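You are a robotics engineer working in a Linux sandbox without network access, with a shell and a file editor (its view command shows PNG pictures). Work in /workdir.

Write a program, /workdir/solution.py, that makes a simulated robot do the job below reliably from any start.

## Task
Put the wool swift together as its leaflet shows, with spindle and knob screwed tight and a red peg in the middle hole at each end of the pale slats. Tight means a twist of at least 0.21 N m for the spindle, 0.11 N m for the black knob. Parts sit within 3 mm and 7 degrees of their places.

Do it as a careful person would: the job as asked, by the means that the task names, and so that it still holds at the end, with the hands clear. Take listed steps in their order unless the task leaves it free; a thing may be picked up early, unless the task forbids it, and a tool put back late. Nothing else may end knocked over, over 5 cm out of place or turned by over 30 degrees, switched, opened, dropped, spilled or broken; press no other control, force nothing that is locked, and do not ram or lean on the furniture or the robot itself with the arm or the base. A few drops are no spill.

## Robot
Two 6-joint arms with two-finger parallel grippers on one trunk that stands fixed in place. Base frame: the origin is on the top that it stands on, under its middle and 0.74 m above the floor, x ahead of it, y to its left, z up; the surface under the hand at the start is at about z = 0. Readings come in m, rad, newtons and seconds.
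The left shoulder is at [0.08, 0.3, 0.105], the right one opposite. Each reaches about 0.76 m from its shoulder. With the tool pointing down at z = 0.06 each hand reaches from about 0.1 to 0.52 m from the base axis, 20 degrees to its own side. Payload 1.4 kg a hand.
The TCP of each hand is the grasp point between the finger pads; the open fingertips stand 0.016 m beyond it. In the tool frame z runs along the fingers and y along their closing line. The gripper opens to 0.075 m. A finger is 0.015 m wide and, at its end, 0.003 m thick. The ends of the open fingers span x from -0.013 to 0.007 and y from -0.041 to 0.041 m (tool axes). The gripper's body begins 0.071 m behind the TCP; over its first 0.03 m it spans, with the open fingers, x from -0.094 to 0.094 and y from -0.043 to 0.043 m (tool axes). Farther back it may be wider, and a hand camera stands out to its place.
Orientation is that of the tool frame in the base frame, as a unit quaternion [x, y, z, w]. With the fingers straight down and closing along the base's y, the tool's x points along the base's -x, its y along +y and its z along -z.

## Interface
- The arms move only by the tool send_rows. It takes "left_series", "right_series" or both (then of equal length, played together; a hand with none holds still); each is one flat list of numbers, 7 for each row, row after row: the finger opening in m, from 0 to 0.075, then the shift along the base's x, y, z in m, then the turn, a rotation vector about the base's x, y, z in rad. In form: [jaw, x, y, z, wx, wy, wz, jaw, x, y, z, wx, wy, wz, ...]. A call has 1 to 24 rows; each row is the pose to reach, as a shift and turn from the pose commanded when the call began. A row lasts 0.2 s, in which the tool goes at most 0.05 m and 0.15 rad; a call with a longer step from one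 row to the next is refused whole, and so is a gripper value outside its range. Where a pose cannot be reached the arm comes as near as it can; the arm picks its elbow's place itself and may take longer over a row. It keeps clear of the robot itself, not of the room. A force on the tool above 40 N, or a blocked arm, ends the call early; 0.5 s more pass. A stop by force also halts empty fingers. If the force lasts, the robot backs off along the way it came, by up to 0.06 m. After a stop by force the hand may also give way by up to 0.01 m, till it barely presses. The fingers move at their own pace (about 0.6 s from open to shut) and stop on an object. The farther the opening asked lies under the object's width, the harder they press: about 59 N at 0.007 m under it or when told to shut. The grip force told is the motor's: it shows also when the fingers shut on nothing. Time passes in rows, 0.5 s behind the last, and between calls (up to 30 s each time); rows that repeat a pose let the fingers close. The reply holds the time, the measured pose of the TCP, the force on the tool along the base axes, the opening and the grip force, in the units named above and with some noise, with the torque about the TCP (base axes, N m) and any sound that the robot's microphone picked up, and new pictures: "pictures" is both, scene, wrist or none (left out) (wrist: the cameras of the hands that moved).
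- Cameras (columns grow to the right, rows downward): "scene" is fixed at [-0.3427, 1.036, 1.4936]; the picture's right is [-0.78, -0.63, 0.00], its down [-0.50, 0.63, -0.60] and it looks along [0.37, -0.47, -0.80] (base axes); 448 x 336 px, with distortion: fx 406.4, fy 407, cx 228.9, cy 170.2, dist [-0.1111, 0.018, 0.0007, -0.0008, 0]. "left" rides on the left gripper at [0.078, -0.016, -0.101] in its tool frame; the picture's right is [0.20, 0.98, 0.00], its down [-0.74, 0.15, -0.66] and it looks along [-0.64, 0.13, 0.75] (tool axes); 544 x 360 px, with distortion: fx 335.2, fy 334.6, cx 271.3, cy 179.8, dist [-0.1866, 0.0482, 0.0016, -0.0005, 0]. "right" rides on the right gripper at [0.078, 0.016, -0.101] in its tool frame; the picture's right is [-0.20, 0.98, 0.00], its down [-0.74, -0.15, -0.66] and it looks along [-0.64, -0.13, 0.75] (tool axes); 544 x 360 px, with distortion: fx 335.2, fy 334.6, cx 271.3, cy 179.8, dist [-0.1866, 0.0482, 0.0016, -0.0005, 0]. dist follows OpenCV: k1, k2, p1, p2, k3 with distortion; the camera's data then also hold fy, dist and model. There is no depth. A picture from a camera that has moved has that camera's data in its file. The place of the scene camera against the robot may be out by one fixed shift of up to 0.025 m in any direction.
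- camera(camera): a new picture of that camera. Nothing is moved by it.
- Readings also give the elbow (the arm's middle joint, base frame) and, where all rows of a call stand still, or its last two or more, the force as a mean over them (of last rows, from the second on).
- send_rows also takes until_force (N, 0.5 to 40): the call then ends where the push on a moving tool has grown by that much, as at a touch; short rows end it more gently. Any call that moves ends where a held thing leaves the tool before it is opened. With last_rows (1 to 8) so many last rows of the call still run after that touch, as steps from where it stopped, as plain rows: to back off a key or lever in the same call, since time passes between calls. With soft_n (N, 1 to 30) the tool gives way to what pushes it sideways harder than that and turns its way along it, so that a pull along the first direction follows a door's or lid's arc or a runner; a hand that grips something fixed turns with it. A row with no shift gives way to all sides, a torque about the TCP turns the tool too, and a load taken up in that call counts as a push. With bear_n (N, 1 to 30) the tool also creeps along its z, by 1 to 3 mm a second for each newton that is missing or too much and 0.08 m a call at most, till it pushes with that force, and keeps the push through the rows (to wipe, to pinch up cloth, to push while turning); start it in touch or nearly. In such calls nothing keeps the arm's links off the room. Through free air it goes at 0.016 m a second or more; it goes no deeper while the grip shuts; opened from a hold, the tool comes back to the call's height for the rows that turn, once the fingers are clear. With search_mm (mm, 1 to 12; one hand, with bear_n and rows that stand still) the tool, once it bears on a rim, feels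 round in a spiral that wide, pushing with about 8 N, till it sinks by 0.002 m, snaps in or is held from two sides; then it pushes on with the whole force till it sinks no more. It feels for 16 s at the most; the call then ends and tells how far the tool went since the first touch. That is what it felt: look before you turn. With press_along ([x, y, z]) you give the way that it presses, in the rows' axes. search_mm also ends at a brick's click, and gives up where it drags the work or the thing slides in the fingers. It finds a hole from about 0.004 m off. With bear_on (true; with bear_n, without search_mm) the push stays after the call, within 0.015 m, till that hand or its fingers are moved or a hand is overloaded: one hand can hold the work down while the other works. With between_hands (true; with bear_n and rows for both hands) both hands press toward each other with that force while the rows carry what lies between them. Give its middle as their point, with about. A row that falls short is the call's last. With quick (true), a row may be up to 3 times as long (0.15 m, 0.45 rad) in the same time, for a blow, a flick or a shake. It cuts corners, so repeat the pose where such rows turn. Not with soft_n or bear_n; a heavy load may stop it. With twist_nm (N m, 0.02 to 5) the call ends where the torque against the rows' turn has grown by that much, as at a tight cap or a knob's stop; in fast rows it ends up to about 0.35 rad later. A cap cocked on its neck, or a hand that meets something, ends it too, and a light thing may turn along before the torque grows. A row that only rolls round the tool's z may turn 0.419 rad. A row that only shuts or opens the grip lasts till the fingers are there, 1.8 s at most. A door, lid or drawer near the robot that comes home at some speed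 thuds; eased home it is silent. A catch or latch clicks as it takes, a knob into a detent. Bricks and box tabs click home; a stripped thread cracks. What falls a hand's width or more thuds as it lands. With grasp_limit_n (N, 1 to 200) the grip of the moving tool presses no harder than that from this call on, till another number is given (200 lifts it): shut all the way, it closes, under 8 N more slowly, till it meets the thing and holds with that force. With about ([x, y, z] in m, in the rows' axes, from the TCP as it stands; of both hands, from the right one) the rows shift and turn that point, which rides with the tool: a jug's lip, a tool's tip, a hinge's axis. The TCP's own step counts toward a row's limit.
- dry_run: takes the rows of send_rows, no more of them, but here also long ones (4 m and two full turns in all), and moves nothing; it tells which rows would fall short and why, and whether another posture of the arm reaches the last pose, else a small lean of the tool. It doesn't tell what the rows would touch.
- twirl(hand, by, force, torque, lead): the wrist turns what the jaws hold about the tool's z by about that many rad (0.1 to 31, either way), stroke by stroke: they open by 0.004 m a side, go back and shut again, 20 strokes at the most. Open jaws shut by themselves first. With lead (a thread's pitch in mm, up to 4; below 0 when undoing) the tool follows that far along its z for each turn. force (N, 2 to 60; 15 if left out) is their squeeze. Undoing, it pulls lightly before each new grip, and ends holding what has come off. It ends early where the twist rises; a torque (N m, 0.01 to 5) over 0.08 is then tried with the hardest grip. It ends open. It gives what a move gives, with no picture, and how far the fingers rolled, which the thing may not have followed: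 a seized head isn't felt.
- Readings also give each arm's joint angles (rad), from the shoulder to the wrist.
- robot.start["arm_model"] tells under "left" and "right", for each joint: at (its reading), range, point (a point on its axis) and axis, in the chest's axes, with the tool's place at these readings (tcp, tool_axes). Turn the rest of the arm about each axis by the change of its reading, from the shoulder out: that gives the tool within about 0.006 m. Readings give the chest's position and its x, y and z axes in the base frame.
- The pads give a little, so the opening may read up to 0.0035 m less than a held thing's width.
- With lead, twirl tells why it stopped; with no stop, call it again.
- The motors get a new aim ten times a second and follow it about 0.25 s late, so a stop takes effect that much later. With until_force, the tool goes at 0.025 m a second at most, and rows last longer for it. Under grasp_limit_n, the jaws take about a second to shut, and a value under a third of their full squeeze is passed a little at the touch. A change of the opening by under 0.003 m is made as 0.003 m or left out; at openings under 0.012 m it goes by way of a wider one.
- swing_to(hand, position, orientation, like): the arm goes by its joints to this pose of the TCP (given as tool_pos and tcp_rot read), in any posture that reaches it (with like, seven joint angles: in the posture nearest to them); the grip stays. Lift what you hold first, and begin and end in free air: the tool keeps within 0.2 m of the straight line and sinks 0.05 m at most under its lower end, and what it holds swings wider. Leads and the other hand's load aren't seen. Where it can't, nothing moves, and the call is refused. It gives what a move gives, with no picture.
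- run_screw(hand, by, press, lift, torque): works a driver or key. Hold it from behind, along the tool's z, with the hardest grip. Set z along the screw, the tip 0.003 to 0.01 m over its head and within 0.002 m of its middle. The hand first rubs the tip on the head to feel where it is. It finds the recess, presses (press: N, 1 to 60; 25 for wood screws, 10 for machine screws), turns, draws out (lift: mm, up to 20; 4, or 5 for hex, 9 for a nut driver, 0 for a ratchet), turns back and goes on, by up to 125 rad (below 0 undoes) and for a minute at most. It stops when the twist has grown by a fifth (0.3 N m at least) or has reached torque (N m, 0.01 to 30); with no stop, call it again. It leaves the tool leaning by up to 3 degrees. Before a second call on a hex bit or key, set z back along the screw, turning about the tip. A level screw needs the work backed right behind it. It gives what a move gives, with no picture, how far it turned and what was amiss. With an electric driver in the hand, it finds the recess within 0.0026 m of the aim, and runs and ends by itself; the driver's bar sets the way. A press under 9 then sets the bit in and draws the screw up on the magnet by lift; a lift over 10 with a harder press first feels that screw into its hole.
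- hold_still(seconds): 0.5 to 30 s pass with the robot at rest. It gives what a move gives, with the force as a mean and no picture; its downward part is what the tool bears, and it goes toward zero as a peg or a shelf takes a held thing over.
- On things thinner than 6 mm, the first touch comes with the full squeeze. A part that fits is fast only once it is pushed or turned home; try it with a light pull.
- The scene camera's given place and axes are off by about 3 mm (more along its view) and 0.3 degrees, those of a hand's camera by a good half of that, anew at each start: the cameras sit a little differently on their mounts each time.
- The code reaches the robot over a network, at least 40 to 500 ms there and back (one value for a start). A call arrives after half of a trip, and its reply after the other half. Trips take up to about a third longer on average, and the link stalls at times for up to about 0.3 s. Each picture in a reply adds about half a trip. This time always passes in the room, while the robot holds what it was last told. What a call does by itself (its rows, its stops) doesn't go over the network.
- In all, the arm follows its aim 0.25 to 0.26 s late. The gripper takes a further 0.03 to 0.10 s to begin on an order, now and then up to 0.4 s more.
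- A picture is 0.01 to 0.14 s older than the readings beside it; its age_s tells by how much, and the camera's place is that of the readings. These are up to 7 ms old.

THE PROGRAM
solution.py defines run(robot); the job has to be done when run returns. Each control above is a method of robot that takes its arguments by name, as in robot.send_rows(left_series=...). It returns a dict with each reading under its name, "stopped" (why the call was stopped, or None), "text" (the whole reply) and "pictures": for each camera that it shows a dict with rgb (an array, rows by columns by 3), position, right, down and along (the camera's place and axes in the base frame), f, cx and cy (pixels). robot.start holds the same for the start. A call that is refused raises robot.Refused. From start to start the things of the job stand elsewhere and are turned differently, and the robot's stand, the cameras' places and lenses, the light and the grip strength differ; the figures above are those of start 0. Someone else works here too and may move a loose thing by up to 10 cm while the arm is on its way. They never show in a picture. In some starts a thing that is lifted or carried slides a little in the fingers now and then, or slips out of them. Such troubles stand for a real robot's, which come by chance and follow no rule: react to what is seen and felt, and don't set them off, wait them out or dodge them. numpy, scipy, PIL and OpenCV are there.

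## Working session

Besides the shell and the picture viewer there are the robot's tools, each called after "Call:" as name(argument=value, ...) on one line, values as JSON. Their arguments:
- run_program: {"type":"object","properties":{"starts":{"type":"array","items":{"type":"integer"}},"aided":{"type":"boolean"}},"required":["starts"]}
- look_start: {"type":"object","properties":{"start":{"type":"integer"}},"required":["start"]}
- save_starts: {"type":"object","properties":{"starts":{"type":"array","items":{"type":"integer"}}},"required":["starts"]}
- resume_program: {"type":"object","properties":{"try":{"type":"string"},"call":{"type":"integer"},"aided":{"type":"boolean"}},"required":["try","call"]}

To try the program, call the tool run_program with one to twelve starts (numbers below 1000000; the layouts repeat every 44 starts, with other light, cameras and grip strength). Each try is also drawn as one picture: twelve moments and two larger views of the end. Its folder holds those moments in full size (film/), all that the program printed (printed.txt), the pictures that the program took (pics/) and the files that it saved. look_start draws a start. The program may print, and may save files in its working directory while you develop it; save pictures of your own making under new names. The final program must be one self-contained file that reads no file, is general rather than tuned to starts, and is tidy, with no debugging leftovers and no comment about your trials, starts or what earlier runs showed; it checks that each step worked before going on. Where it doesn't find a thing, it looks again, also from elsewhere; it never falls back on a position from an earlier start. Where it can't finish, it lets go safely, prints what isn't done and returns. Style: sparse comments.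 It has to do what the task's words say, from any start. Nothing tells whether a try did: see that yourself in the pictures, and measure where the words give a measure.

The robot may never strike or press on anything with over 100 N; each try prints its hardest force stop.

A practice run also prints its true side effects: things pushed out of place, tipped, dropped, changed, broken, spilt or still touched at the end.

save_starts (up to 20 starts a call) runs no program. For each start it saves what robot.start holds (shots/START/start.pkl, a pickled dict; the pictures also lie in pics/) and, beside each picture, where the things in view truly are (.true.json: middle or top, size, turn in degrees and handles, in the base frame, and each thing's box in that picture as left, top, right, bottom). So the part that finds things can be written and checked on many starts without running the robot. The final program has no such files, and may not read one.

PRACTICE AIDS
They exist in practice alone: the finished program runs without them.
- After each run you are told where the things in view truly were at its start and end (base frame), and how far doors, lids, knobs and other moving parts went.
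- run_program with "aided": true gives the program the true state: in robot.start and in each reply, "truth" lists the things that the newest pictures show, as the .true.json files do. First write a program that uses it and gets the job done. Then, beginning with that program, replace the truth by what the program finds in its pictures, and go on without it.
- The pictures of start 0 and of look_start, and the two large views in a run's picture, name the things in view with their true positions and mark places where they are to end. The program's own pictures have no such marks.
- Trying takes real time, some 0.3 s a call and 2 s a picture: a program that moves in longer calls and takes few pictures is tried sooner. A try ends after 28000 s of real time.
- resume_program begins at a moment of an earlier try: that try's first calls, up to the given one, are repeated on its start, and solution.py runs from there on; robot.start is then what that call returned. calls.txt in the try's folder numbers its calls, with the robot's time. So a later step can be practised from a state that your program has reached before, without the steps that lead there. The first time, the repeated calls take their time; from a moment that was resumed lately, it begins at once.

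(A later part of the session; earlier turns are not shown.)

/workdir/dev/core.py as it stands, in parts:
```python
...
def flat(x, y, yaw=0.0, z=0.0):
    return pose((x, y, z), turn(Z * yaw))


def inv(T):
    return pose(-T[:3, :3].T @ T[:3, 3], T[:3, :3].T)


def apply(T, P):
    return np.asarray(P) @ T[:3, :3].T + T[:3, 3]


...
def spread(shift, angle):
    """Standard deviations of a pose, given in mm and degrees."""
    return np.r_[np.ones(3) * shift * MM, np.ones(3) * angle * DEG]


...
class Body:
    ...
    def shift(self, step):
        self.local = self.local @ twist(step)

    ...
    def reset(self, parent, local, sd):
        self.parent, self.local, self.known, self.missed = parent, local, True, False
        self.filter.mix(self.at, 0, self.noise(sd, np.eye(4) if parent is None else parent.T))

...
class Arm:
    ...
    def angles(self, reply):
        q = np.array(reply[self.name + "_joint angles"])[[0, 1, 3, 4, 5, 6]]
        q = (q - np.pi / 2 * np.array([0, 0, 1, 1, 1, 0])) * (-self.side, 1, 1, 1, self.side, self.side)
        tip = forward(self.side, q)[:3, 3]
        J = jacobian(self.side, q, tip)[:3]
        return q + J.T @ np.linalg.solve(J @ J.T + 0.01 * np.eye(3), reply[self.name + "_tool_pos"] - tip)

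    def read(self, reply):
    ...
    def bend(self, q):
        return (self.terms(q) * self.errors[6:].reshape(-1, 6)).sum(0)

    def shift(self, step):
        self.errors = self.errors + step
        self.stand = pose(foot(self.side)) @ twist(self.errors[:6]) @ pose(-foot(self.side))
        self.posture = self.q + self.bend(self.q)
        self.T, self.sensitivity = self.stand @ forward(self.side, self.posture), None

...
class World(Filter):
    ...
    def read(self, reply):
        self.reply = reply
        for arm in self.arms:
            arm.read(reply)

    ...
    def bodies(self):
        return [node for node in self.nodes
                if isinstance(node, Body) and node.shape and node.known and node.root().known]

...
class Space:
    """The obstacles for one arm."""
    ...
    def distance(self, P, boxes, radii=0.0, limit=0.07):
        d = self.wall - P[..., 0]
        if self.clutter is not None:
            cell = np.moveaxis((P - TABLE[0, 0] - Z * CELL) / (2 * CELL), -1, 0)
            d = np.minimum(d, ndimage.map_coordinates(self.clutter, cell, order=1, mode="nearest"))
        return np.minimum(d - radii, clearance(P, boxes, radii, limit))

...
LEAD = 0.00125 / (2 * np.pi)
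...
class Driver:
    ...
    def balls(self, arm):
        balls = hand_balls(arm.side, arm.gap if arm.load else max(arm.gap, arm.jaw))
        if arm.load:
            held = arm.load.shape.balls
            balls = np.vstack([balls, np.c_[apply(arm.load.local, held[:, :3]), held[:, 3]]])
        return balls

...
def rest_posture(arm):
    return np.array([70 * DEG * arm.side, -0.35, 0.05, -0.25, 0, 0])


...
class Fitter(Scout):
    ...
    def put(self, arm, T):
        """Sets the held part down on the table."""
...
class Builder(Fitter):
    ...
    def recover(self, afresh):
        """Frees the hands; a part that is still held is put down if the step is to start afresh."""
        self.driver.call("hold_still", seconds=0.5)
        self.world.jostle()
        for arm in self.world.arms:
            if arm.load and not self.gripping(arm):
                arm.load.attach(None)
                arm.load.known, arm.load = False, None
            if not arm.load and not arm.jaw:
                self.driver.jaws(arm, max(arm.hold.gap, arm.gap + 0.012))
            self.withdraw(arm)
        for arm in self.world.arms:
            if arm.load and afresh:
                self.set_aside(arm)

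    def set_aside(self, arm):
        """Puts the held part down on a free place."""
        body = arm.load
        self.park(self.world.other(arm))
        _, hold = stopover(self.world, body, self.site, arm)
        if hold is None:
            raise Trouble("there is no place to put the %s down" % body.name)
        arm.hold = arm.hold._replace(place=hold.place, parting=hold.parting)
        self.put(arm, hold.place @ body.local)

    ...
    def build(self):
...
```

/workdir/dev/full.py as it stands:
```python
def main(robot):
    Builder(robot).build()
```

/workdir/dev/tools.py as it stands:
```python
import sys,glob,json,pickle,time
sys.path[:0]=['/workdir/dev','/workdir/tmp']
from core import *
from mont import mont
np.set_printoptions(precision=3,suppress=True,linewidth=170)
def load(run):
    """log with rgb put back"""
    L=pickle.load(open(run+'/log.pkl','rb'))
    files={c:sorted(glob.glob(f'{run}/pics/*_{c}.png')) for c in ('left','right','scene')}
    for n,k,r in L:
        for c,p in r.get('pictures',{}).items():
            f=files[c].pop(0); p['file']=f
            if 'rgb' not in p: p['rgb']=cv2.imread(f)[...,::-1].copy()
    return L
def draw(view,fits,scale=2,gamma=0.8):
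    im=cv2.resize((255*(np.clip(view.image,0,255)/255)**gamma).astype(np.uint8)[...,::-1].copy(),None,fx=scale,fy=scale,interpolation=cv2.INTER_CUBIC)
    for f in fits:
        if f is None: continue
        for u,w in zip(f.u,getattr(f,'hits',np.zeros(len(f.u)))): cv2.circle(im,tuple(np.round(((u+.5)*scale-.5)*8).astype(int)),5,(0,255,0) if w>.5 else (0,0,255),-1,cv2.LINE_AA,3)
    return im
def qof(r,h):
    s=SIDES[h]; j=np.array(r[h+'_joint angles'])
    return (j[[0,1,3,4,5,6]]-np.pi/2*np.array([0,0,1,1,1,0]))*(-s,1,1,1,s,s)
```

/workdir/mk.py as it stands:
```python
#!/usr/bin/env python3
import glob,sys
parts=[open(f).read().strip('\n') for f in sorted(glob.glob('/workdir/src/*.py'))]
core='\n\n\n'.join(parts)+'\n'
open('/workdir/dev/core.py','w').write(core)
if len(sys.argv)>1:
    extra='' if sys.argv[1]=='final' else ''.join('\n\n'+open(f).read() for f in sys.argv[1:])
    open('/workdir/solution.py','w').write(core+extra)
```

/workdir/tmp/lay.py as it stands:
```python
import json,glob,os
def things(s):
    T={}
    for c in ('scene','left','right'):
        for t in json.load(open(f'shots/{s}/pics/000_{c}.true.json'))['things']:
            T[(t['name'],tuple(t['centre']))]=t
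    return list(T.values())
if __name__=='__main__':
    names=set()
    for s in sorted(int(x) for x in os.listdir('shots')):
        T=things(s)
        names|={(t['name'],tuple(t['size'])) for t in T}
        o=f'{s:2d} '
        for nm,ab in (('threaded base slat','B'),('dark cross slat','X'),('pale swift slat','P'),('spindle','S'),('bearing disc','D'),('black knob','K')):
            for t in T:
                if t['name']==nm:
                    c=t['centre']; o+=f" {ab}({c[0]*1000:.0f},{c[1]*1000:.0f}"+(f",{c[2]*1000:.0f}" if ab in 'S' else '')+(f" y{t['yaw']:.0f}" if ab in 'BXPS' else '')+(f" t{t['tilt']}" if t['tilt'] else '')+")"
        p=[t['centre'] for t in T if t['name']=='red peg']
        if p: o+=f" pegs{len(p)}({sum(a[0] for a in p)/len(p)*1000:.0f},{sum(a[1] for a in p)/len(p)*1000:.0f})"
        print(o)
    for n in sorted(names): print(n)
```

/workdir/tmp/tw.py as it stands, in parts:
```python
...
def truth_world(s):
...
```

```bash
cd /workdir && rm -f .gitignore && mkdir -p bak && cp -r src bak/src01 && python3 - <<'E'
p='/workdir/src/10_task.py'; s=open(p).read()
s=s.replace("self.put(arm, hold.place @ body.local)","self.put(arm, hold.place @ inv(hold.grasp.tool))")
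s=s.replace("max(arm.hold.gap, arm.gap + 0.012))","arm.gap + 0.02)")
open(p,'w').write(s)
E
cat > tmp/mock.py <<'E'
from tw import *
import core,traceback
VERB=os.environ.get('V')
class MD(Driver):
    def __init__(s,w):
        s.world=w; s.rows=0; s.low=9
        for a in w.arms: a.jaw=0.075; a.gap=0.075; a.force=a.torque=[0,0,1]
    def call(s,*a,**k): pass
    def follow(s,paths,touching=False,push=0,**k):
        for a,p in paths.items():
            s.rows+=len(p)+5; a.q=np.array(p[-1])-a.bend(np.array(p[-1]))
            if a.jaw: a.gap=a.jaw
            a.shift(0)
    def jaws(s,a,o):
        a.jaw=o; a.gap=o or (0.031 if s.screwing else a.hold.grasp.width)
class MB(Builder):
    def __init__(s,w):
        s.world=w; s.driver=MD(w); s.site=None; s.tried=[]; s.log=[]; s.pics=0; s.driver.screwing=False
    def note(s,*a):
        if VERB and a[0] not in ('seen','sink','settle','align','entry','  turned','tighten','grip','stroke'): print('  ',*a)
        if a[0]=='TROUBLE': s.log.append('T:'+str(a[1]))
    def done(s,w): s.tried=[]
    def look(s,a): s.pics+=1; return {b:1 for b in s.world.bodies()}
    def move(s,b,h,seat): s.log.append('relay '+b.name); super().move(b,h,seat)
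    def watch(s,a,*r,**k):
        x=super().watch(a,*r,**k)
        if x is None: s.log.append('noview')
        return x
    def screw(s,b,seat):
        s.driver.screwing=(b,seat); s.n=0
        try: super().screw(b,seat)
        finally: s.driver.screwing=False; s.log.append(f'{s.n}strokes')
    def wind(s,a,axis,angles,*r,**k):
        if s.driver.screwing:
            b,seat=s.driver.screwing; left=(b.local-seat.local)[2,3]/LEAD; s.n+=1
            if left<angles[-1]: super().wind(a,axis,[max(left,0.01)]); return False
        return super().wind(a,axis,angles,*r,**k)
def fill(w):
    rng=np.random.default_rng(1)
    for b in [w.spindle,*w.discs,w.knob]:
        while not b.known:
            T=flat(rng.uniform(0.1,0.45),rng.uniform(-0.35,0.1),rng.uniform(0,6))@b.shape.rests[0]
            sp=Space(w,w.arms[0])
            if sp.distance(apply(T,b.shape.balls[:,:3]),sp.boxes).min()>0.03: b.reset(None,T,spread(1,1))
def restore(path):
    SH={k:v for k,v in vars(core).items() if isinstance(v,Shape)}
    class U(pickle.Unpickler):
        def persistent_load(s,p): return {'shape':SH,'class':vars(core),'robot':{'':None},'none':{'':None}}[p[0]][p[1]]
    return U(open(path,'rb')).load()[1]
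if __name__=='__main__':
    import io,contextlib
    for s in sys.argv[1:]:
        if s.isdigit(): w=truth_world(int(s)); fill(w)
        else:
            w=restore(s).world
            for a in w.arms: a.q=rest_posture(a); a.shift(0)
        j=MB(w); t=time.time()
        try:
            with contextlib.redirect_stdout(sys.stdout if VERB else io.StringIO()): j.build()
            r='ok'
        except Trouble as e: r='FAIL '+str(e)
        except Exception: r=traceback.format_exc()[-700:]
        L=[f'{k}x{len(list(g))}' if False else k for k,g in itertools.groupby(j.log)]
        print(s,r,f'{time.time()-t:.0f}s rows {j.driver.rows} pics {j.pics}',L,flush=True)
E
./mk.py; V=1 python3 tmp/mock.py 3 2>&1 | cut -c1-200
```

```text
   site [235. -50.] 0.0
   fetch base slat 0.540804841678475 inf
   hold left [30.914  0.    19.291] 0.2 0.054000000000000006
   fetch cross slat 0.1999956718819519 inf
   hold left [30.914  0.    19.291] 0.2 0.054000000000000006
   watch right 1.5748814658384127 [ 0.093  0.894 -0.439] 0.33799999999967206
   placed cross slat [0.    0.    1.092] 8.537736462515939e-07 89.99999999999999
   fetch spindle 2.682839355277653 inf
   hold right [ 5.89   0.    61.782] -1.0 0.03
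   watch left 1.3087707649124425 [ 0.294 -0.737 -0.609] 0.25999999999974777
   watch right 1.0846358163798928 [ 0.654  0.079 -0.752] 0.2399999999997671
   placed spindle [-0.  0.  0.] 0.0 119.99999999999999
   fetch disc 0.20230233700362824 inf
   hold right [-2.384  0.    18.061] 0.2 0.06
   watch left 2.2202739604757724 [-0.142 -0.887 -0.44 ] 0.29899999999970994
   placed disc [-0. -0. -2.] 0.0 14.999999999999995
   fetch lower pale slat 1.2669163425648178 inf
   hold left [25.942  0.    19.317] 0.6 0.054000000000000006
   watch right 3.703031464897636 [ 0.321  0.839 -0.439] 0.29899999999970983
   placed lower pale slat [-0.     0.    -1.945] 1.2074182697257333e-06 45.0
   fetch upper pale slat 0.488988093001763 inf
   hold left [28.522  0.    19.592] 0.4 0.054000000000000006
   watch right 1.5655085683729373 [ 0.697  0.567 -0.439] 0.29899999999970983
   placed upper pale slat [-0.     0.    -0.869] 8.537736462515939e-07 90.0
   fetch disc 2.5528078116565385 inf
   hold right [-2.384  0.    18.061] 0.2 0.06
   watch left 2.2202739604757724 [-0.142 -0.887 -0.44 ] 0.29899999999970994
   placed disc [-0.  0. -2.] 0.0 135.0
   fetch knob 0.4410055469143109 inf
   hold right [-1.589  0.    26.841] 0.2 0.052000000000000005
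   watch left 1.8452739604757724 [-0.142 -0.887 -0.44 ] 0.29899999999970994
   start thread 20
   watch right 1.0808116798090552 [ 0.611  0.246 -0.752] 0.2399999999997671
   placed knob [-0.23  0.39  0.  ] 1.7952967687250527 95.39761933207473
   fetch peg 0.23923464411468187 inf
   hold right [ 0.  0. 65.] 0.8 0.036000000000000004
   watch left 1.806624497164265 [ 0.093 -0.893 -0.44 ] 0.29899999999970994
   placed peg [-0.   -0.    0.08] 0.0 -15.000000000000039
   fetch peg 0.13659529058626382 inf
   hold right [ 0.  0. 65.] 0.8 0.036000000000000004
   watch left 1.8949322221817413 [ 0.527 -0.727 -0.44 ] 0.2989999999997099
   placed peg [ 0.     0.    -0.106] 0.0 -104.99999999999999
   fetch peg 0.26141029918298475 inf
   hold right [ 0.  0. 65.] 0.8 0.036000000000000004
   watch left 1.847091508813728 [-0.314 -0.729 -0.609] 0.29899999999971
   placed peg [ 0.    -0.     0.507] 0.0 3.916629856430168e-15
   fetch peg 0.13202109329797487 inf
   hold right [ 0.  0. 65.] 0.8 0.036000000000000004
   watch left 1.7050062670294008 [-0.142 -0.887 -0.44 ] 0.25999999999974777
   placed peg [-0.   0.  -0.1] 1.2074182697257333e-06 -60.00000000000001
   watch right 4.081713783043911 [ 0.623  0.492 -0.608] 0.23999999999976704
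   square 0.0
3 ok 17s rows 3035 pics 127 ['5strokes', '11strokes']
```

```bash
cd /workdir && ./mk.py dev/harness.py dev/full.py && export OMP_NUM_THREADS=1 OPENBLAS_NUM_THREADS=1 && (nohup python3 tmp/mock.py $(seq 0 22) $(seq 24 43) > tmp/o1.txt 2>&1 &)
```

```text
(no output)
```

Call:
run_program(starts=[1,3,8,21])

```text
start 1: the program ran to its end; ended at 1651 s after 843 calls; force stops 0; side effects: none; picture: runs/023_start1/film.png
truly, at the start (base frame, m): threaded base slat middle [0.298, 0.121, 0.009], turned 72.0 degrees; dark cross slat middle [0.288, 0.393, 0.009], turned 170.0 degrees; pale swift slat middle [0.229, 0.516, 0.009], turned -7.0 degrees; pale swift slat middle [0.346, 0.594, 0.009], turned 178.0 degrees; red peg middle [0.389, -0.093, 0.065], turned 80.0 degrees; red peg middle [0.445, -0.103, 0.065], turned 80.0 degrees; red peg middle [0.378, -0.152, 0.065], turned 80.0 degrees; red peg middle [0.434, -0.162, 0.065], turned 80.0 degrees; bearing disc middle [0.184, -0.154, 0.005], turned 90.0 degrees; bearing disc middle [0.188, -0.005, 0.005], turned 116.0 degrees; spindle middle [0.327, -0.112, 0.055], turned 80.0 degrees; black knob middle [0.239, -0.184, 0.014], turned 83.0 degrees; orange cotton reel middle [0.328, -0.32, 0.023], turned 90.0 degrees; turned column middle [0.413, -0.42, 0.04], turned 90.0 degrees; green cotton reel middle [0.318, -0.395, 0.023], turned 90.0 degrees; yellow cotton reel middle [0.238, -0.325, 0.023], turned 90.0 degrees
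truly, at the end (base frame, m): threaded base slat middle [0.217, 0.087, 0.009], turned -151.0 degrees; dark cross slat middle [0.217, 0.087, 0.009], turned 120.0 degrees; pale swift slat middle [0.218, 0.087, 0.062], turned -107.0 degrees; pale swift slat middle [0.361, 0.441, 0.017], turned -161.0 degrees; red peg middle [0.389, -0.092, 0.065], turned 79.0 degrees; red peg middle [0.445, -0.103, 0.065], turned 79.0 degrees; red peg middle [0.378, -0.151, 0.065], turned 79.0 degrees; red peg middle [0.434, -0.162, 0.065], turned 79.0 degrees; bearing disc middle [0.184, -0.154, 0.005], turned 90.0 degrees; spindle middle [0.217, 0.087, 0.047], turned 83.0 degrees; black knob middle [0.239, -0.184, 0.014], turned 83.0 degrees; red cotton reel middle [0.228, -0.4, 0.023], turned 90.0 degrees; blue cotton reel middle [0.233, -0.475, 0.023], turned 90.0 degrees; yellow cotton reel middle [0.238, -0.325, 0.023], turned 90.0 degrees; green cotton reel middle [0.318, -0.395, 0.023], turned 90.0 degrees; purple cotton reel middle [0.323, -0.47, 0.023], turned 90.0 degrees
Trying again: the right hand cannot reach that far.
Trying again: stopped in row 10 (left hand): the held thing left the tool; the commanded pose is now the measured one.
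Trying again: a pose was out of reach.
Trying again: the upper pale slat does not go into its place.
Trying again: the upper pale slat does not go into its place.
Trying again: the upper pale slat does not go into its place.
Trying again: the upper pale slat does not go into its place.
Trying again: stopped in row 24 (left hand): the held thing left the tool; the commanded pose is now the measured one.
Trying again: the upper pale slat is nowhere to be seen.
<run_path>.Trouble: the upper pale slat is nowhere to be seen

start 3: the program ran to its end; ended at 254 s after 83 calls; force stops 0; side effects: none; picture: runs/023_start3/film.png
truly, at the start (base frame, m): threaded base slat middle [0.387, 0.028, 0.009], turned 30.0 degrees; dark cross slat middle [0.335, 0.175, 0.009], turned 177.0 degrees; pale swift slat middle [0.381, 0.313, 0.009], turned 178.0 degrees; pale swift slat middle [0.283, 0.413, 0.009], turned -167.0 degrees; red peg middle [0.411, -0.261, 0.065], turned 90.0 degrees; red peg middle [0.468, -0.262, 0.065], turned 88.0 degrees; red peg middle [0.409, -0.321, 0.065], turned 88.0 degrees; red peg middle [0.466, -0.322, 0.065], turned 88.0 degrees; bearing disc middle [0.352, -0.452, 0.005], turned -68.0 degrees; bearing disc middle [0.498, -0.13, 0.005], turned 100.0 degrees; spindle middle [0.297, -0.28, 0.016], turned -179.0 degrees; black knob middle [0.216, -0.306, 0.014], turned 119.0 degrees; peg block middle [0.409, -0.291, 0.013], turned -92.0 degrees; wool swift leaflet middle [0.643, -0.016, 0.133], turned -88.0 degrees; turned column middle [0.463, -0.62, 0.04], turned 90.0 degrees
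truly, at the end (base frame, m): threaded base slat middle [0.266, -0.081, 0.009], turned 32.0 degrees; dark cross slat middle [0.265, -0.081, 0.009], turned 121.0 degrees; pale swift slat middle [0.381, 0.313, 0.009], turned 178.0 degrees; pale swift slat middle [0.283, 0.413, 0.009], turned -167.0 degrees; red peg middle [0.411, -0.261, 0.065], turned 90.0 degrees; red peg middle [0.468, -0.262, 0.065], turned 88.0 degrees; red peg middle [0.409, -0.321, 0.065], turned 88.0 degrees; red peg middle [0.466, -0.322, 0.065], turned 88.0 degrees; bearing disc middle [0.352, -0.452, 0.005], turned -68.0 degrees; bearing disc middle [0.498, -0.13, 0.005], turned 100.0 degrees; spindle middle [0.297, -0.28, 0.016], turned -179.0 degrees; black knob middle [0.216, -0.306, 0.014], turned 119.0 degrees; peg block middle [0.409, -0.291, 0.013], turned -92.0 degrees; wool swift leaflet middle [0.643, -0.016, 0.133], turned -88.0 degrees; yellow cotton reel middle [0.288, -0.525, 0.023], turned 90.0 degrees; orange cotton reel middle [0.378, -0.52, 0.023], turned 90.0 degrees
Trying again: the spindle cannot be taken to its place.
Trying again: the spindle cannot be taken to its place.
Trying again: the spindle cannot be taken to its place.
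Trying again: the spindle cannot be taken to its place.
Trying again: the spindle cannot be taken to its place.
Trying again: the spindle cannot be taken to its place.
Trying again: the spindle cannot be taken to its place.
Trying again: the spindle cannot be taken to its place.
<run_path>.Trouble: the spindle cannot be taken to its place

start 8: the program ran to its end; ended at 786 s after 413 calls; force stops 0; side effects: swift disc1 is still touched; picture: runs/023_start8/film.png
truly, at the start (base frame, m): threaded base slat middle [0.296, 0.25, 0.009], turned 31.0 degrees; dark cross slat middle [0.257, 0.461, 0.009], turned -176.0 degrees; pale swift slat middle [0.361, 0.528, 0.009], turned 178.0 degrees; pale swift slat middle [0.35, 0.632, 0.009], turned -170.0 degrees; red peg middle [0.396, -0.095, 0.065], turned 60.0 degrees; red peg middle [0.445, -0.124, 0.065], turned 60.0 degrees; red peg middle [0.366, -0.147, 0.065], turned 60.0 degrees; red peg middle [0.415, -0.176, 0.065], turned 60.0 degrees; bearing disc middle [0.204, -0.052, 0.005], turned 1.0 degrees; bearing disc middle [0.356, 0.123, 0.005], turned 88.0 degrees; spindle middle [0.289, -0.081, 0.016], turned -32.0 degrees; black knob middle [0.162, -0.286, 0.014], turned -66.0 degrees; orange cotton reel middle [0.328, -0.32, 0.023], turned 90.0 degrees; turned column middle [0.413, -0.42, 0.04], turned 90.0 degrees; green cotton reel middle [0.318, -0.395, 0.023], turned 90.0 degrees; yellow cotton reel middle [0.238, -0.325, 0.023], turned 90.0 degrees
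truly, at the end (base frame, m): threaded base slat middle [0.269, 0.095, 0.009], turned -131.0 degrees; dark cross slat middle [0.269, 0.094, 0.009], turned 140.0 degrees; pale swift slat middle [0.361, 0.528, 0.009], turned 178.0 degrees; pale swift slat middle [0.35, 0.632, 0.009], turned -170.0 degrees; red peg middle [0.396, -0.095, 0.065], turned 60.0 degrees; red peg middle [0.445, -0.124, 0.065], turned 60.0 degrees; bearing disc middle [0.204, -0.052, 0.005], turned 1.0 degrees; bearing disc middle [0.269, 0.095, 0.097], turned 84.0 degrees; spindle middle [0.269, 0.095, 0.047], turned -121.0 degrees; black knob middle [0.162, -0.286, 0.014], turned -66.0 degrees; peg block middle [0.38, -0.121, 0.013], turned -120.0 degrees; orange cotton reel middle [0.328, -0.32, 0.023], turned 90.0 degrees; yellow cotton reel middle [0.238, -0.325, 0.023], turned 90.0 degrees; wool swift leaflet middle [0.601, 0.172, 0.133], turned -90.0 degrees; green cotton reel middle [0.318, -0.395, 0.023], turned 90.0 degrees; red cotton reel middle [0.228, -0.4, 0.023], turned 90.0 degrees
Trying again: the cross slat is not where it was.
Trying again: the spindle does not go into its place.
Trying again: the spindle does not go into its place.
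Trying again: a pose was out of reach.
Trying again: a pose was out of reach.
Trying again: a pose was out of reach.
Trying again: a pose was out of reach.
Trying again: a pose was out of reach.
Trying again: a pose was out of reach.
Trying again: a pose was out of reach.
Trying again: a pose was out of reach.
<run_path>.Stopped: a pose was out of reach

start 21: the program ran to its end; ended at 369 s after 192 calls; force stops 0; side effects: swift base is still touched; picture: runs/023_start21/film.png
truly, at the start (base frame, m): threaded base slat middle [0.284, 0.214, 0.009], turned -101.0 degrees; dark cross slat middle [0.322, 0.434, 0.009], turned -179.0 degrees; pale swift slat middle [0.252, 0.51, 0.009], turned -179.0 degrees; pale swift slat middle [0.17, 0.602, 0.009], turned -172.0 degrees; red peg middle [0.333, -0.103, 0.065], turned 72.0 degrees; red peg middle [0.388, -0.12, 0.065], turned 72.0 degrees; red peg middle [0.315, -0.16, 0.065], turned 72.0 degrees; red peg middle [0.37, -0.177, 0.065], turned 72.0 degrees; bearing disc middle [0.133, 0.19, 0.005], turned 52.0 degrees; bearing disc middle [0.208, 0.006, 0.005], turned -67.0 degrees; spindle middle [0.201, -0.141, 0.016], turned 18.0 degrees; black knob middle [0.133, -0.176, 0.014], turned 168.0 degrees; turned column middle [0.363, -0.42, 0.04], turned 90.0 degrees; orange cotton reel middle [0.278, -0.32, 0.023], turned 90.0 degrees; wool swift leaflet middle [0.442, 0.185, 0.133], turned -91.0 degrees; green cotton reel middle [0.268, -0.395, 0.023], turned 90.0 degrees
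truly, at the end (base frame, m): threaded base slat middle [0.193, 0.107, 0.029], turned 13.0 degrees; dark cross slat middle [0.2, 0.093, 0.009], turned 103.0 degrees; pale swift slat middle [0.252, 0.51, 0.009], turned -179.0 degrees; pale swift slat middle [0.17, 0.602, 0.009], turned -172.0 degrees; red peg middle [0.333, -0.103, 0.065], turned 72.0 degrees; red peg middle [0.388, -0.12, 0.065], turned 72.0 degrees; red peg middle [0.315, -0.16, 0.065], turned 72.0 degrees; bearing disc middle [0.137, 0.183, 0.005], turned 48.0 degrees; bearing disc middle [0.423, -0.28, 0.005], turned -127.0 degrees; spindle middle [0.201, -0.141, 0.016], turned 18.0 degrees; black knob middle [0.133, -0.176, 0.014], turned 168.0 degrees; peg block middle [0.323, -0.131, 0.013], turned -108.0 degrees; wool swift leaflet middle [0.443, 0.185, 0.133], turned -91.0 degrees; orange cotton reel middle [0.278, -0.32, 0.023], turned 90.0 degrees; yellow cotton reel middle [0.188, -0.325, 0.023], turned 90.0 degrees; green cotton reel middle [0.268, -0.395, 0.023], turned 90.0 degrees
Trying again: stopped in row 5 (left hand): the held thing left the tool; the commanded pose is now the measured one.
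Trying again: stopped in row 1 (left hand): the held thing left the tool; the commanded pose is now the measured one.
Trying again: a pose was out of reach.
Trying again: a pose was out of reach.
Trying again: there is no free way for the left arm.
Trying again: a pose was out of reach.
Trying again: there is no free way for the left arm.
Trying again: a pose was out of reach.
Trying again: there is no free way for the left arm.
Trying again: a pose was out of reach.
<run_path>.Stopped: a pose was out of reach
```

```bash
cd /workdir; cut -c1-220 tmp/o1.txt; ./dbg 023_start21 0 230 | head -5; ./dbg 023_start21 | grep -v -e 'seen' -e ' sink' -e ' settle' | cut -c1-260 | head -90
```

```text
0 ok 15s rows 2979 pics 127 ['5strokes', 'T:the upper pale slat does not sit right', 'noview', 'T:the right hand cannot reach that far', '11strokes', 'noview']
1 ok 9s rows 3118 pics 128 ['T:the right hand cannot reach that far', '5strokes', 'T:the upper pale slat does not sit right', 'noview', 'T:the right hand cannot reach that far', '11strokes', 'noview']
2 ok 10s rows 2997 pics 125 ['5strokes', 'noview', '11strokes']
3 ok 17s rows 3035 pics 127 ['5strokes', '11strokes']
4 ok 19s rows 3200 pics 134 ['5strokes', 'T:the upper pale slat does not sit right', '11strokes', 'noview']
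5 ok 13s rows 3285 pics 134 ['5strokes', 'T:the upper pale slat does not sit right', 'T:the left hand cannot reach that far', '12strokes', 'noview']
6 ok 16s rows 3025 pics 122 ['5strokes', 'T:the right hand cannot reach that far', '11strokes', 'noview']
7 ok 58s rows 3185 pics 127 ['10strokes', 'T:the right hand cannot reach that far', '11strokes', 'noview']
8 ok 48s rows 3295 pics 140 ['relay spindle', '5strokes', 'T:the upper pale slat does not sit right', '12strokes', 'noview']
9 ok 24s rows 3037 pics 126 ['5strokes', 'T:the left hand cannot reach that far', '11strokes']
10 ok 30s rows 3016 pics 122 ['5strokes', 'T:the right hand cannot reach that far', '11strokes', 'noview']
11 FAIL the disc cannot be taken to its place 26s rows 1846 pics 77 ['relay spindle', '10strokes', 'T:the upper pale slat does not sit right', 'T:the disc cannot be taken to its place']
12 ok 27s rows 2940 pics 123 ['5strokes', '11strokes', 'noview']
13 ok 15s rows 3046 pics 122 ['5strokes', 'T:the right hand cannot reach that far', '11strokes', 'noview']
14 ok 14s rows 3063 pics 125 ['5strokes', '11strokes']
15 ok 25s rows 3176 pics 125 ['relay spindle', '5strokes', 'T:the right hand cannot reach that far', '11strokes', 'noview']
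16 ok 21s rows 2993 pics 124 ['5strokes', 'T:the right hand cannot reach that far', '11strokes']
17 ok 19s rows 3064 pics 127 ['5strokes', '11strokes']
18 ok 30s rows 3297 pics 139 ['relay spindle', '5strokes', 'T:the upper pale slat does not sit right', 'T:the right hand cannot reach that far', '12strokes', 'noview']
19 ok 12s rows 3171 pics 132 ['5strokes', 'T:the upper pale slat does not sit right', 'noview', '11strokes', 'noview']
20 ok 29s rows 3167 pics 130 ['relay spindle', '5strokes', '11strokes']
21 ok 38s rows 3713 pics 145 ['relay disc', 'T:there is no free way for the right arm', 'T:there is no free way for the left arm', 'relay spindle', '10strokes', 'noview', 'T:the upper pale slat does not sit right', 'novi
22 ok 18s rows 2990 pics 120 ['5strokes', 'T:the right hand cannot reach that far', '11strokes', 'noview']
24 ok 27s rows 3147 pics 128 ['relay spindle', '5strokes', 'T:the right hand cannot reach that far', '12strokes', 'noview']
25 ok 18s rows 2973 pics 120 ['5strokes', 'T:the right hand cannot reach that far', '11strokes', 'noview']
26 ok 23s rows 3079 pics 129 ['5strokes', 'T:the upper pale slat does not sit right', 'noview', '12strokes', 'noview']
27 ok 22s rows 3145 pics 122 ['5strokes', 'T:the right hand cannot reach that far', '11strokes', 'noview']
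28 ok 36s rows 2977 pics 125 ['5strokes', 'noview', '11strokes']
29 ok 22s rows 3127 pics 130 ['5strokes', 'T:the upper pale slat does not sit right', 'noview', 'T:the right hand cannot reach that far', '12strokes', 'noview']
30 ok 26s rows 2938 pics 117 ['5strokes', 'noview', 'T:the left hand cannot reach that far', '12strokes']
31 ok 47s rows 3466 pics 137 ['relay spindle', '10strokes', 'T:the upper pale slat does not sit right', 'noview', 'T:the right hand cannot reach that far', '11strokes', 'noview']
32 FAIL the spindle cannot be taken to its place 71s rows 248 pics 16 ['T:the spindle cannot be taken to its place']
33 ok 29s rows 3114 pics 132 ['5strokes', 'T:the upper pale slat does not sit right', '11strokes', 'noview']
34 ok 23s rows 3430 pics 138 ['relay spindle', '11strokes', 'T:the upper pale slat does not sit right', 'noview', 'T:the right hand cannot reach that far', '11strokes', 'noview']
35 ok 14s rows 3158 pics 130 ['5strokes', 'T:the upper pale slat does not sit right', 'noview', '11strokes', 'noview']
36 ok 22s rows 3036 pics 126 ['5strokes', 'T:the right hand cannot reach that far', '11strokes']
37 ok 25s rows 3460 pics 135 ['11strokes', 'T:the upper pale slat does not sit right', 'noview', 'T:the left hand cannot reach that far', '11strokes', 'noview']
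38 ok 20s rows 3036 pics 121 ['T:the right hand cannot reach that far', '5strokes', 'T:the right hand cannot reach that far', '11strokes', 'noview']
39 ok 35s rows 3006 pics 118 ['T:the right hand cannot reach that far', '5strokes', 'noview', '11strokes', 'noview']
40 ok 40s rows 3154 pics 130 ['5strokes', 'T:the upper pale slat does not sit right', '11strokes', 'noview']
41 ok 32s rows 2969 pics 125 ['5strokes', 'noview', '11strokes']
42 ok 34s rows 3026 pics 122 ['5strokes', 'T:the right hand cannot reach that far', '11strokes', 'noview']
43 FAIL the spindle cannot be taken to its place 115s rows 218 pics 16 ['T:the spindle cannot be taken to its place']
/workdir/runs/023_start21
 21 28 v1 l bas:162,0.73,1.0,8
 21 28 v5 l Mbas:111,0.76,0.9,7
 21 28 v6 r Mcro:188,0.85,1.0,13
 21 28 v8 r peg:100,0.72,0.8,1
/workdir/runs/023_start21
 21 28 v1 l bas:162,0.73,1.0,8
 21 28 v5 l Mbas:111,0.76,0.9,7
 21 28 v6 r Mcro:188,0.85,1.0,13
 21 28 v8 r peg:100,0.72,0.8,1
 21 28 v9 l blo:129,0.92,1.0,16 Mcro:48,1.00,1.0,2
 21 28 v10 r peg:98,0.61,0.9,0 peg:95,0.60,0.8,0
 21 28 v11 l Mpeg:110,0.95,1.0,1
 21 28 DONE survey
 21 28 bas[317,436,0] cro[284,217,0] spi[208,-178,16] kno[131,-174,0] dis[208,12,0] dis[133,194,0] peg[312,-155,9] peg[330,-98,10] peg[366,-173,9] peg[384,-116,10] blo[319,-126,0] lea[347,190,0]
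 21 28 CHECKPOINT 21 21
 21 28 site [185. 112.5] 105.0
 25 63 v13 r cro:309,0.91,0.5,21
 31 71 grip 0.0388 0.04
 44 97 v18 l Mdis:108,0.95,0.9,3
 48 102 grip 0.0366 0.04
 49 104 < send_rows stopped in row 5 (left hand): the held thing left the tool; the commanded pose is now the measured one stopped in row 5 (left hand): the held thing left the tool; the commanded pos
 49 104 TROUBLE stopped in row 5 (left hand): the held thing left the tool; the commanded pose is now the measured one
 51 106 site [185. 112.5] 105.0
 51 106 fetch base slat 0.6931 inf
 51 106 hold left [-2.09 0. 19.29] 0.2 0.054
 53 115 v20 l bas:176,0.79,0.9,28
 55 118 v21 l Mcro:55,0.92,0.7,2
 59 122 grip 0.0336 0.034
 61 124 v22 l !bas:136,0.23,0.2,0
 62 124 v23 l !bas:148,0.35,0.3,7
 63 126 < send_rows stopped in row 1 (left hand): the held thing left the tool; the commanded pose is now the measured one stopped in row 1 (left hand): the held thing left the tool; the commanded pos
 63 126 TROUBLE stopped in row 1 (left hand): the held thing left the tool; the commanded pose is now the measured one
 66 131 watch left 1.1084 [ 0.6 0.26 -0.75] 0.342
 68 134 watch left 1.1731 [ 0.11 0.79 -0.61] 0.3367
 70 137 watch left 1.1326 [ 0.14 0.89 -0.44] 0.3369
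 71 137 located base slat [316.17 432.12 0. ]
 71 137 site [185. 112.5] 105.0
 71 137 fetch base slat 0.8683 inf
 71 137 hold left [25.94 0. 19.32] 0.6 0.054
 75 151 v28 l !cro:46,0.38,0.4,5
 79 156 grip 0.0336 0.034
 81 158 v29 l bas:132,0.71,0.9,1
 85 172 v30 l bas:132,0.74,0.9,0
 91 181 v31 l !bas:174,0.50,1.0,5 kno:77,0.74,0.8,1
 91 181 DONE base slat
 91 181 bas[186,111,0] cro[285,215,-1] spi[211,-194,14] kno[130,-178,0] dis[421,-280,0] peg[313,-159,9] peg[332,-101,9] peg[368,-177,9] peg[386,-119,9] blo[321,-130,0] lea[348,188,0]
 91 181 CHECKPOINT 91 91
 91 181 fetch cross slat 0.4741 inf
 91 181 hold left [33. 0. 18.5] 0.0 0.054
 93 184 v32 l !bas:182,0.49,0.8,1
 95 186 v33 l !bas:83,0.38,0.3,4
 99 192 grip 0.0336 0.034
101 193 v34 l !bas:141,0.36,0.5,3
104 201 v35 l !bas:167,0.41,0.8,3 cro:80,0.75,1.0,2
106 208 < send_rows None right hand out of reach, approached as far as the arm can: row 2 (row 2: the arm would meet the other arm; short by 0.008 m and 0.035 rad)
106 208 TROUBLE a pose was out of reach
108 210 watch right 1.0492 [-0.12 0.78 -0.61] 0.3546
111 212 v37 l !bas:171,0.40,0.9,23 cro:82,0.73,1.0,0
112 214 watch right 1.2019 [-0.12 0.78 -0.61] 0.2972
115 215 v39 l Mbas:165,0.72,0.8,15 Mcro:130,0.86,1.0,1
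115 215 align 0 24.03 [-8.33 3.34 3.7 ] 37
116 217 align 1 16.61 [-6.26 -1.89 1.59] 47
117 219 < send_rows None left hand out of reach, approached as far as the arm can: row 3 (row 3: the arm would meet the other arm; short by 0.004 m and 0.017 rad)
117 219 TROUBLE a pose was out of reach
122 230 TROUBLE there is no free way for the left arm
127 243 watch right 1.4555 [-0.12 0.78 -0.61] 0.3016
130 244 align 0 20.91 [-3.74 6.68 3.35] 24
131 246 align 1 16.97 [ 2.24 -5.85 -2.06] 44
132 248 align 2 9.07 [ 3.39 0.46 -0.73] 38
133 250 < send_rows None left hand out of reach, approached as far as the arm can: row 5 (row 5: the arm would meet the other arm; short by 0.004 m and 0.017 rad)
133 250 TROUBLE a pose was out of reach
139 267 v43 l cro:81,0.57,0.7,4
144 273 fetch cross slat 1.9714 inf
144 273 hold left [52.91 0. 19.29] 0.2 0.054
150 280 grip 0.0336 0.034
152 282 TROUBLE there is no free way for the left arm
158 302 watch right 1.5038 [-0.15 0.89 -0.44] 0.3024
161 304 align 0 9.03 [-2.76 1.83 1.56] 35
162 306 align 1 14.27 [ 1.74 -4.94 -1.7 ] 47
163 308 align 2 11.7 [ 0.71 -4.25 -1.2 ] 46
164 310 align 3 15.51 [ 3.14 -4.65 -1.99] 52
165 312 align 4 13.12 [ 2.56 -3.99 -1.67] 47
166 313 align 5 4.12 [ 0.82 -1.08 -0.35] 41
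167 315 align 6 4.25 [ 0.81 -1.13 -0.34] 41
168 317 align 7 8.14 [ 2.56 -1.45 -1.02] 39
169 319 align 8 6.09 [ 1.9 -1.08 -0.7 ] 38
170 321 align 9 5.71 [ 1.96 -0.67 -0.59] 38
172 324 entry [ 4.68 3.82 12.21] [-0.6 0.7 13.9]
174 330 wiggle [ 6.32 -2.45 11.34] [-2. 2.1 9.2]
176 337 wiggle [ 6.51 -1.83 11.05] [-3.4 2.6 8.9]
178 339 v51 r !cro:317,0.41,0.4,22
179 339 v52 l !cro:96,0.34,0.6,2
181 341 v53 r Mcro:308,0.92,0.7,13
182 341 v54 l Mcro:128,0.78,0.9,3
```

```bash
cd /workdir && ./vw 023_start21 3 0.8 1 3 5 6 7 9 18 19 20
```

```text
(no output)
```

View /workdir/tmp/a.png

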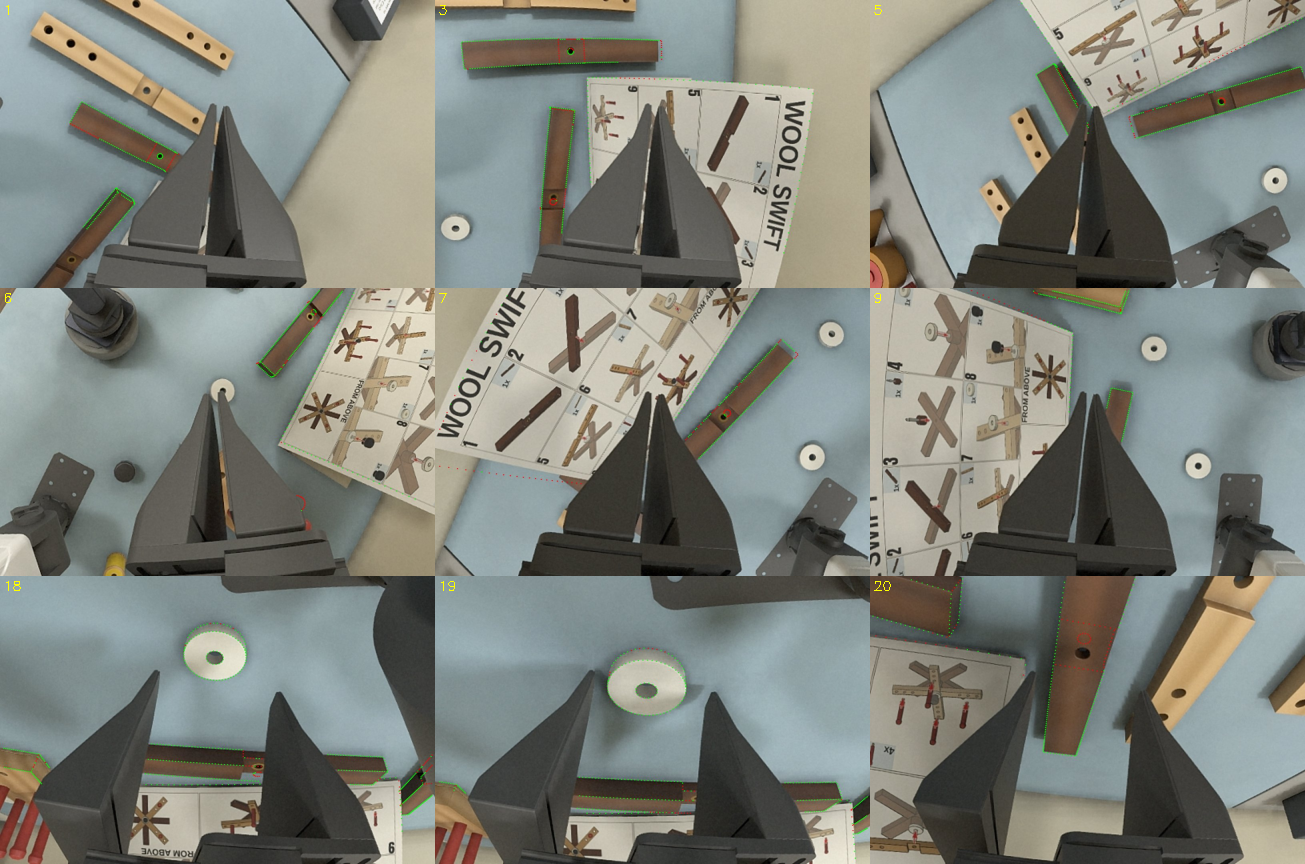

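```bash
cd /workdir && ./vw 023_start21 3 0.8 21 22 23 29 31 39; ./dbg 023_start21 | sed -n '/^ 44 /,/^ 49 /p;/^ 55 /,/^ 63 /p' | cut -c1-150
```

```text
 44 97 v18 l Mdis:108,0.95,0.9,3
 47 101 settle [-1.03 -0.25 0.13]
 47 101 settle [-1.03 -0.25 0.13]
 48 102 grip 0.0366 0.04
 49 104 < send_rows stopped in row 5 (left hand): the held thing left the tool; the commanded pose is now the measured one stopped in row 5 (left hand
 55 118 v21 l Mcro:55,0.92,0.7,2
 56 119 settle [-0.09 0. 2.1 ]
 57 120 settle [0.89 0.36 1.45]
 59 122 grip 0.0336 0.034
 61 124 v22 l !bas:136,0.23,0.2,0
 62 124 v23 l !bas:148,0.35,0.3,7
 63 126 < send_rows stopped in row 1 (left hand): the held thing left the tool; the commanded pose is now the measured one stopped in row 1 (left hand
```

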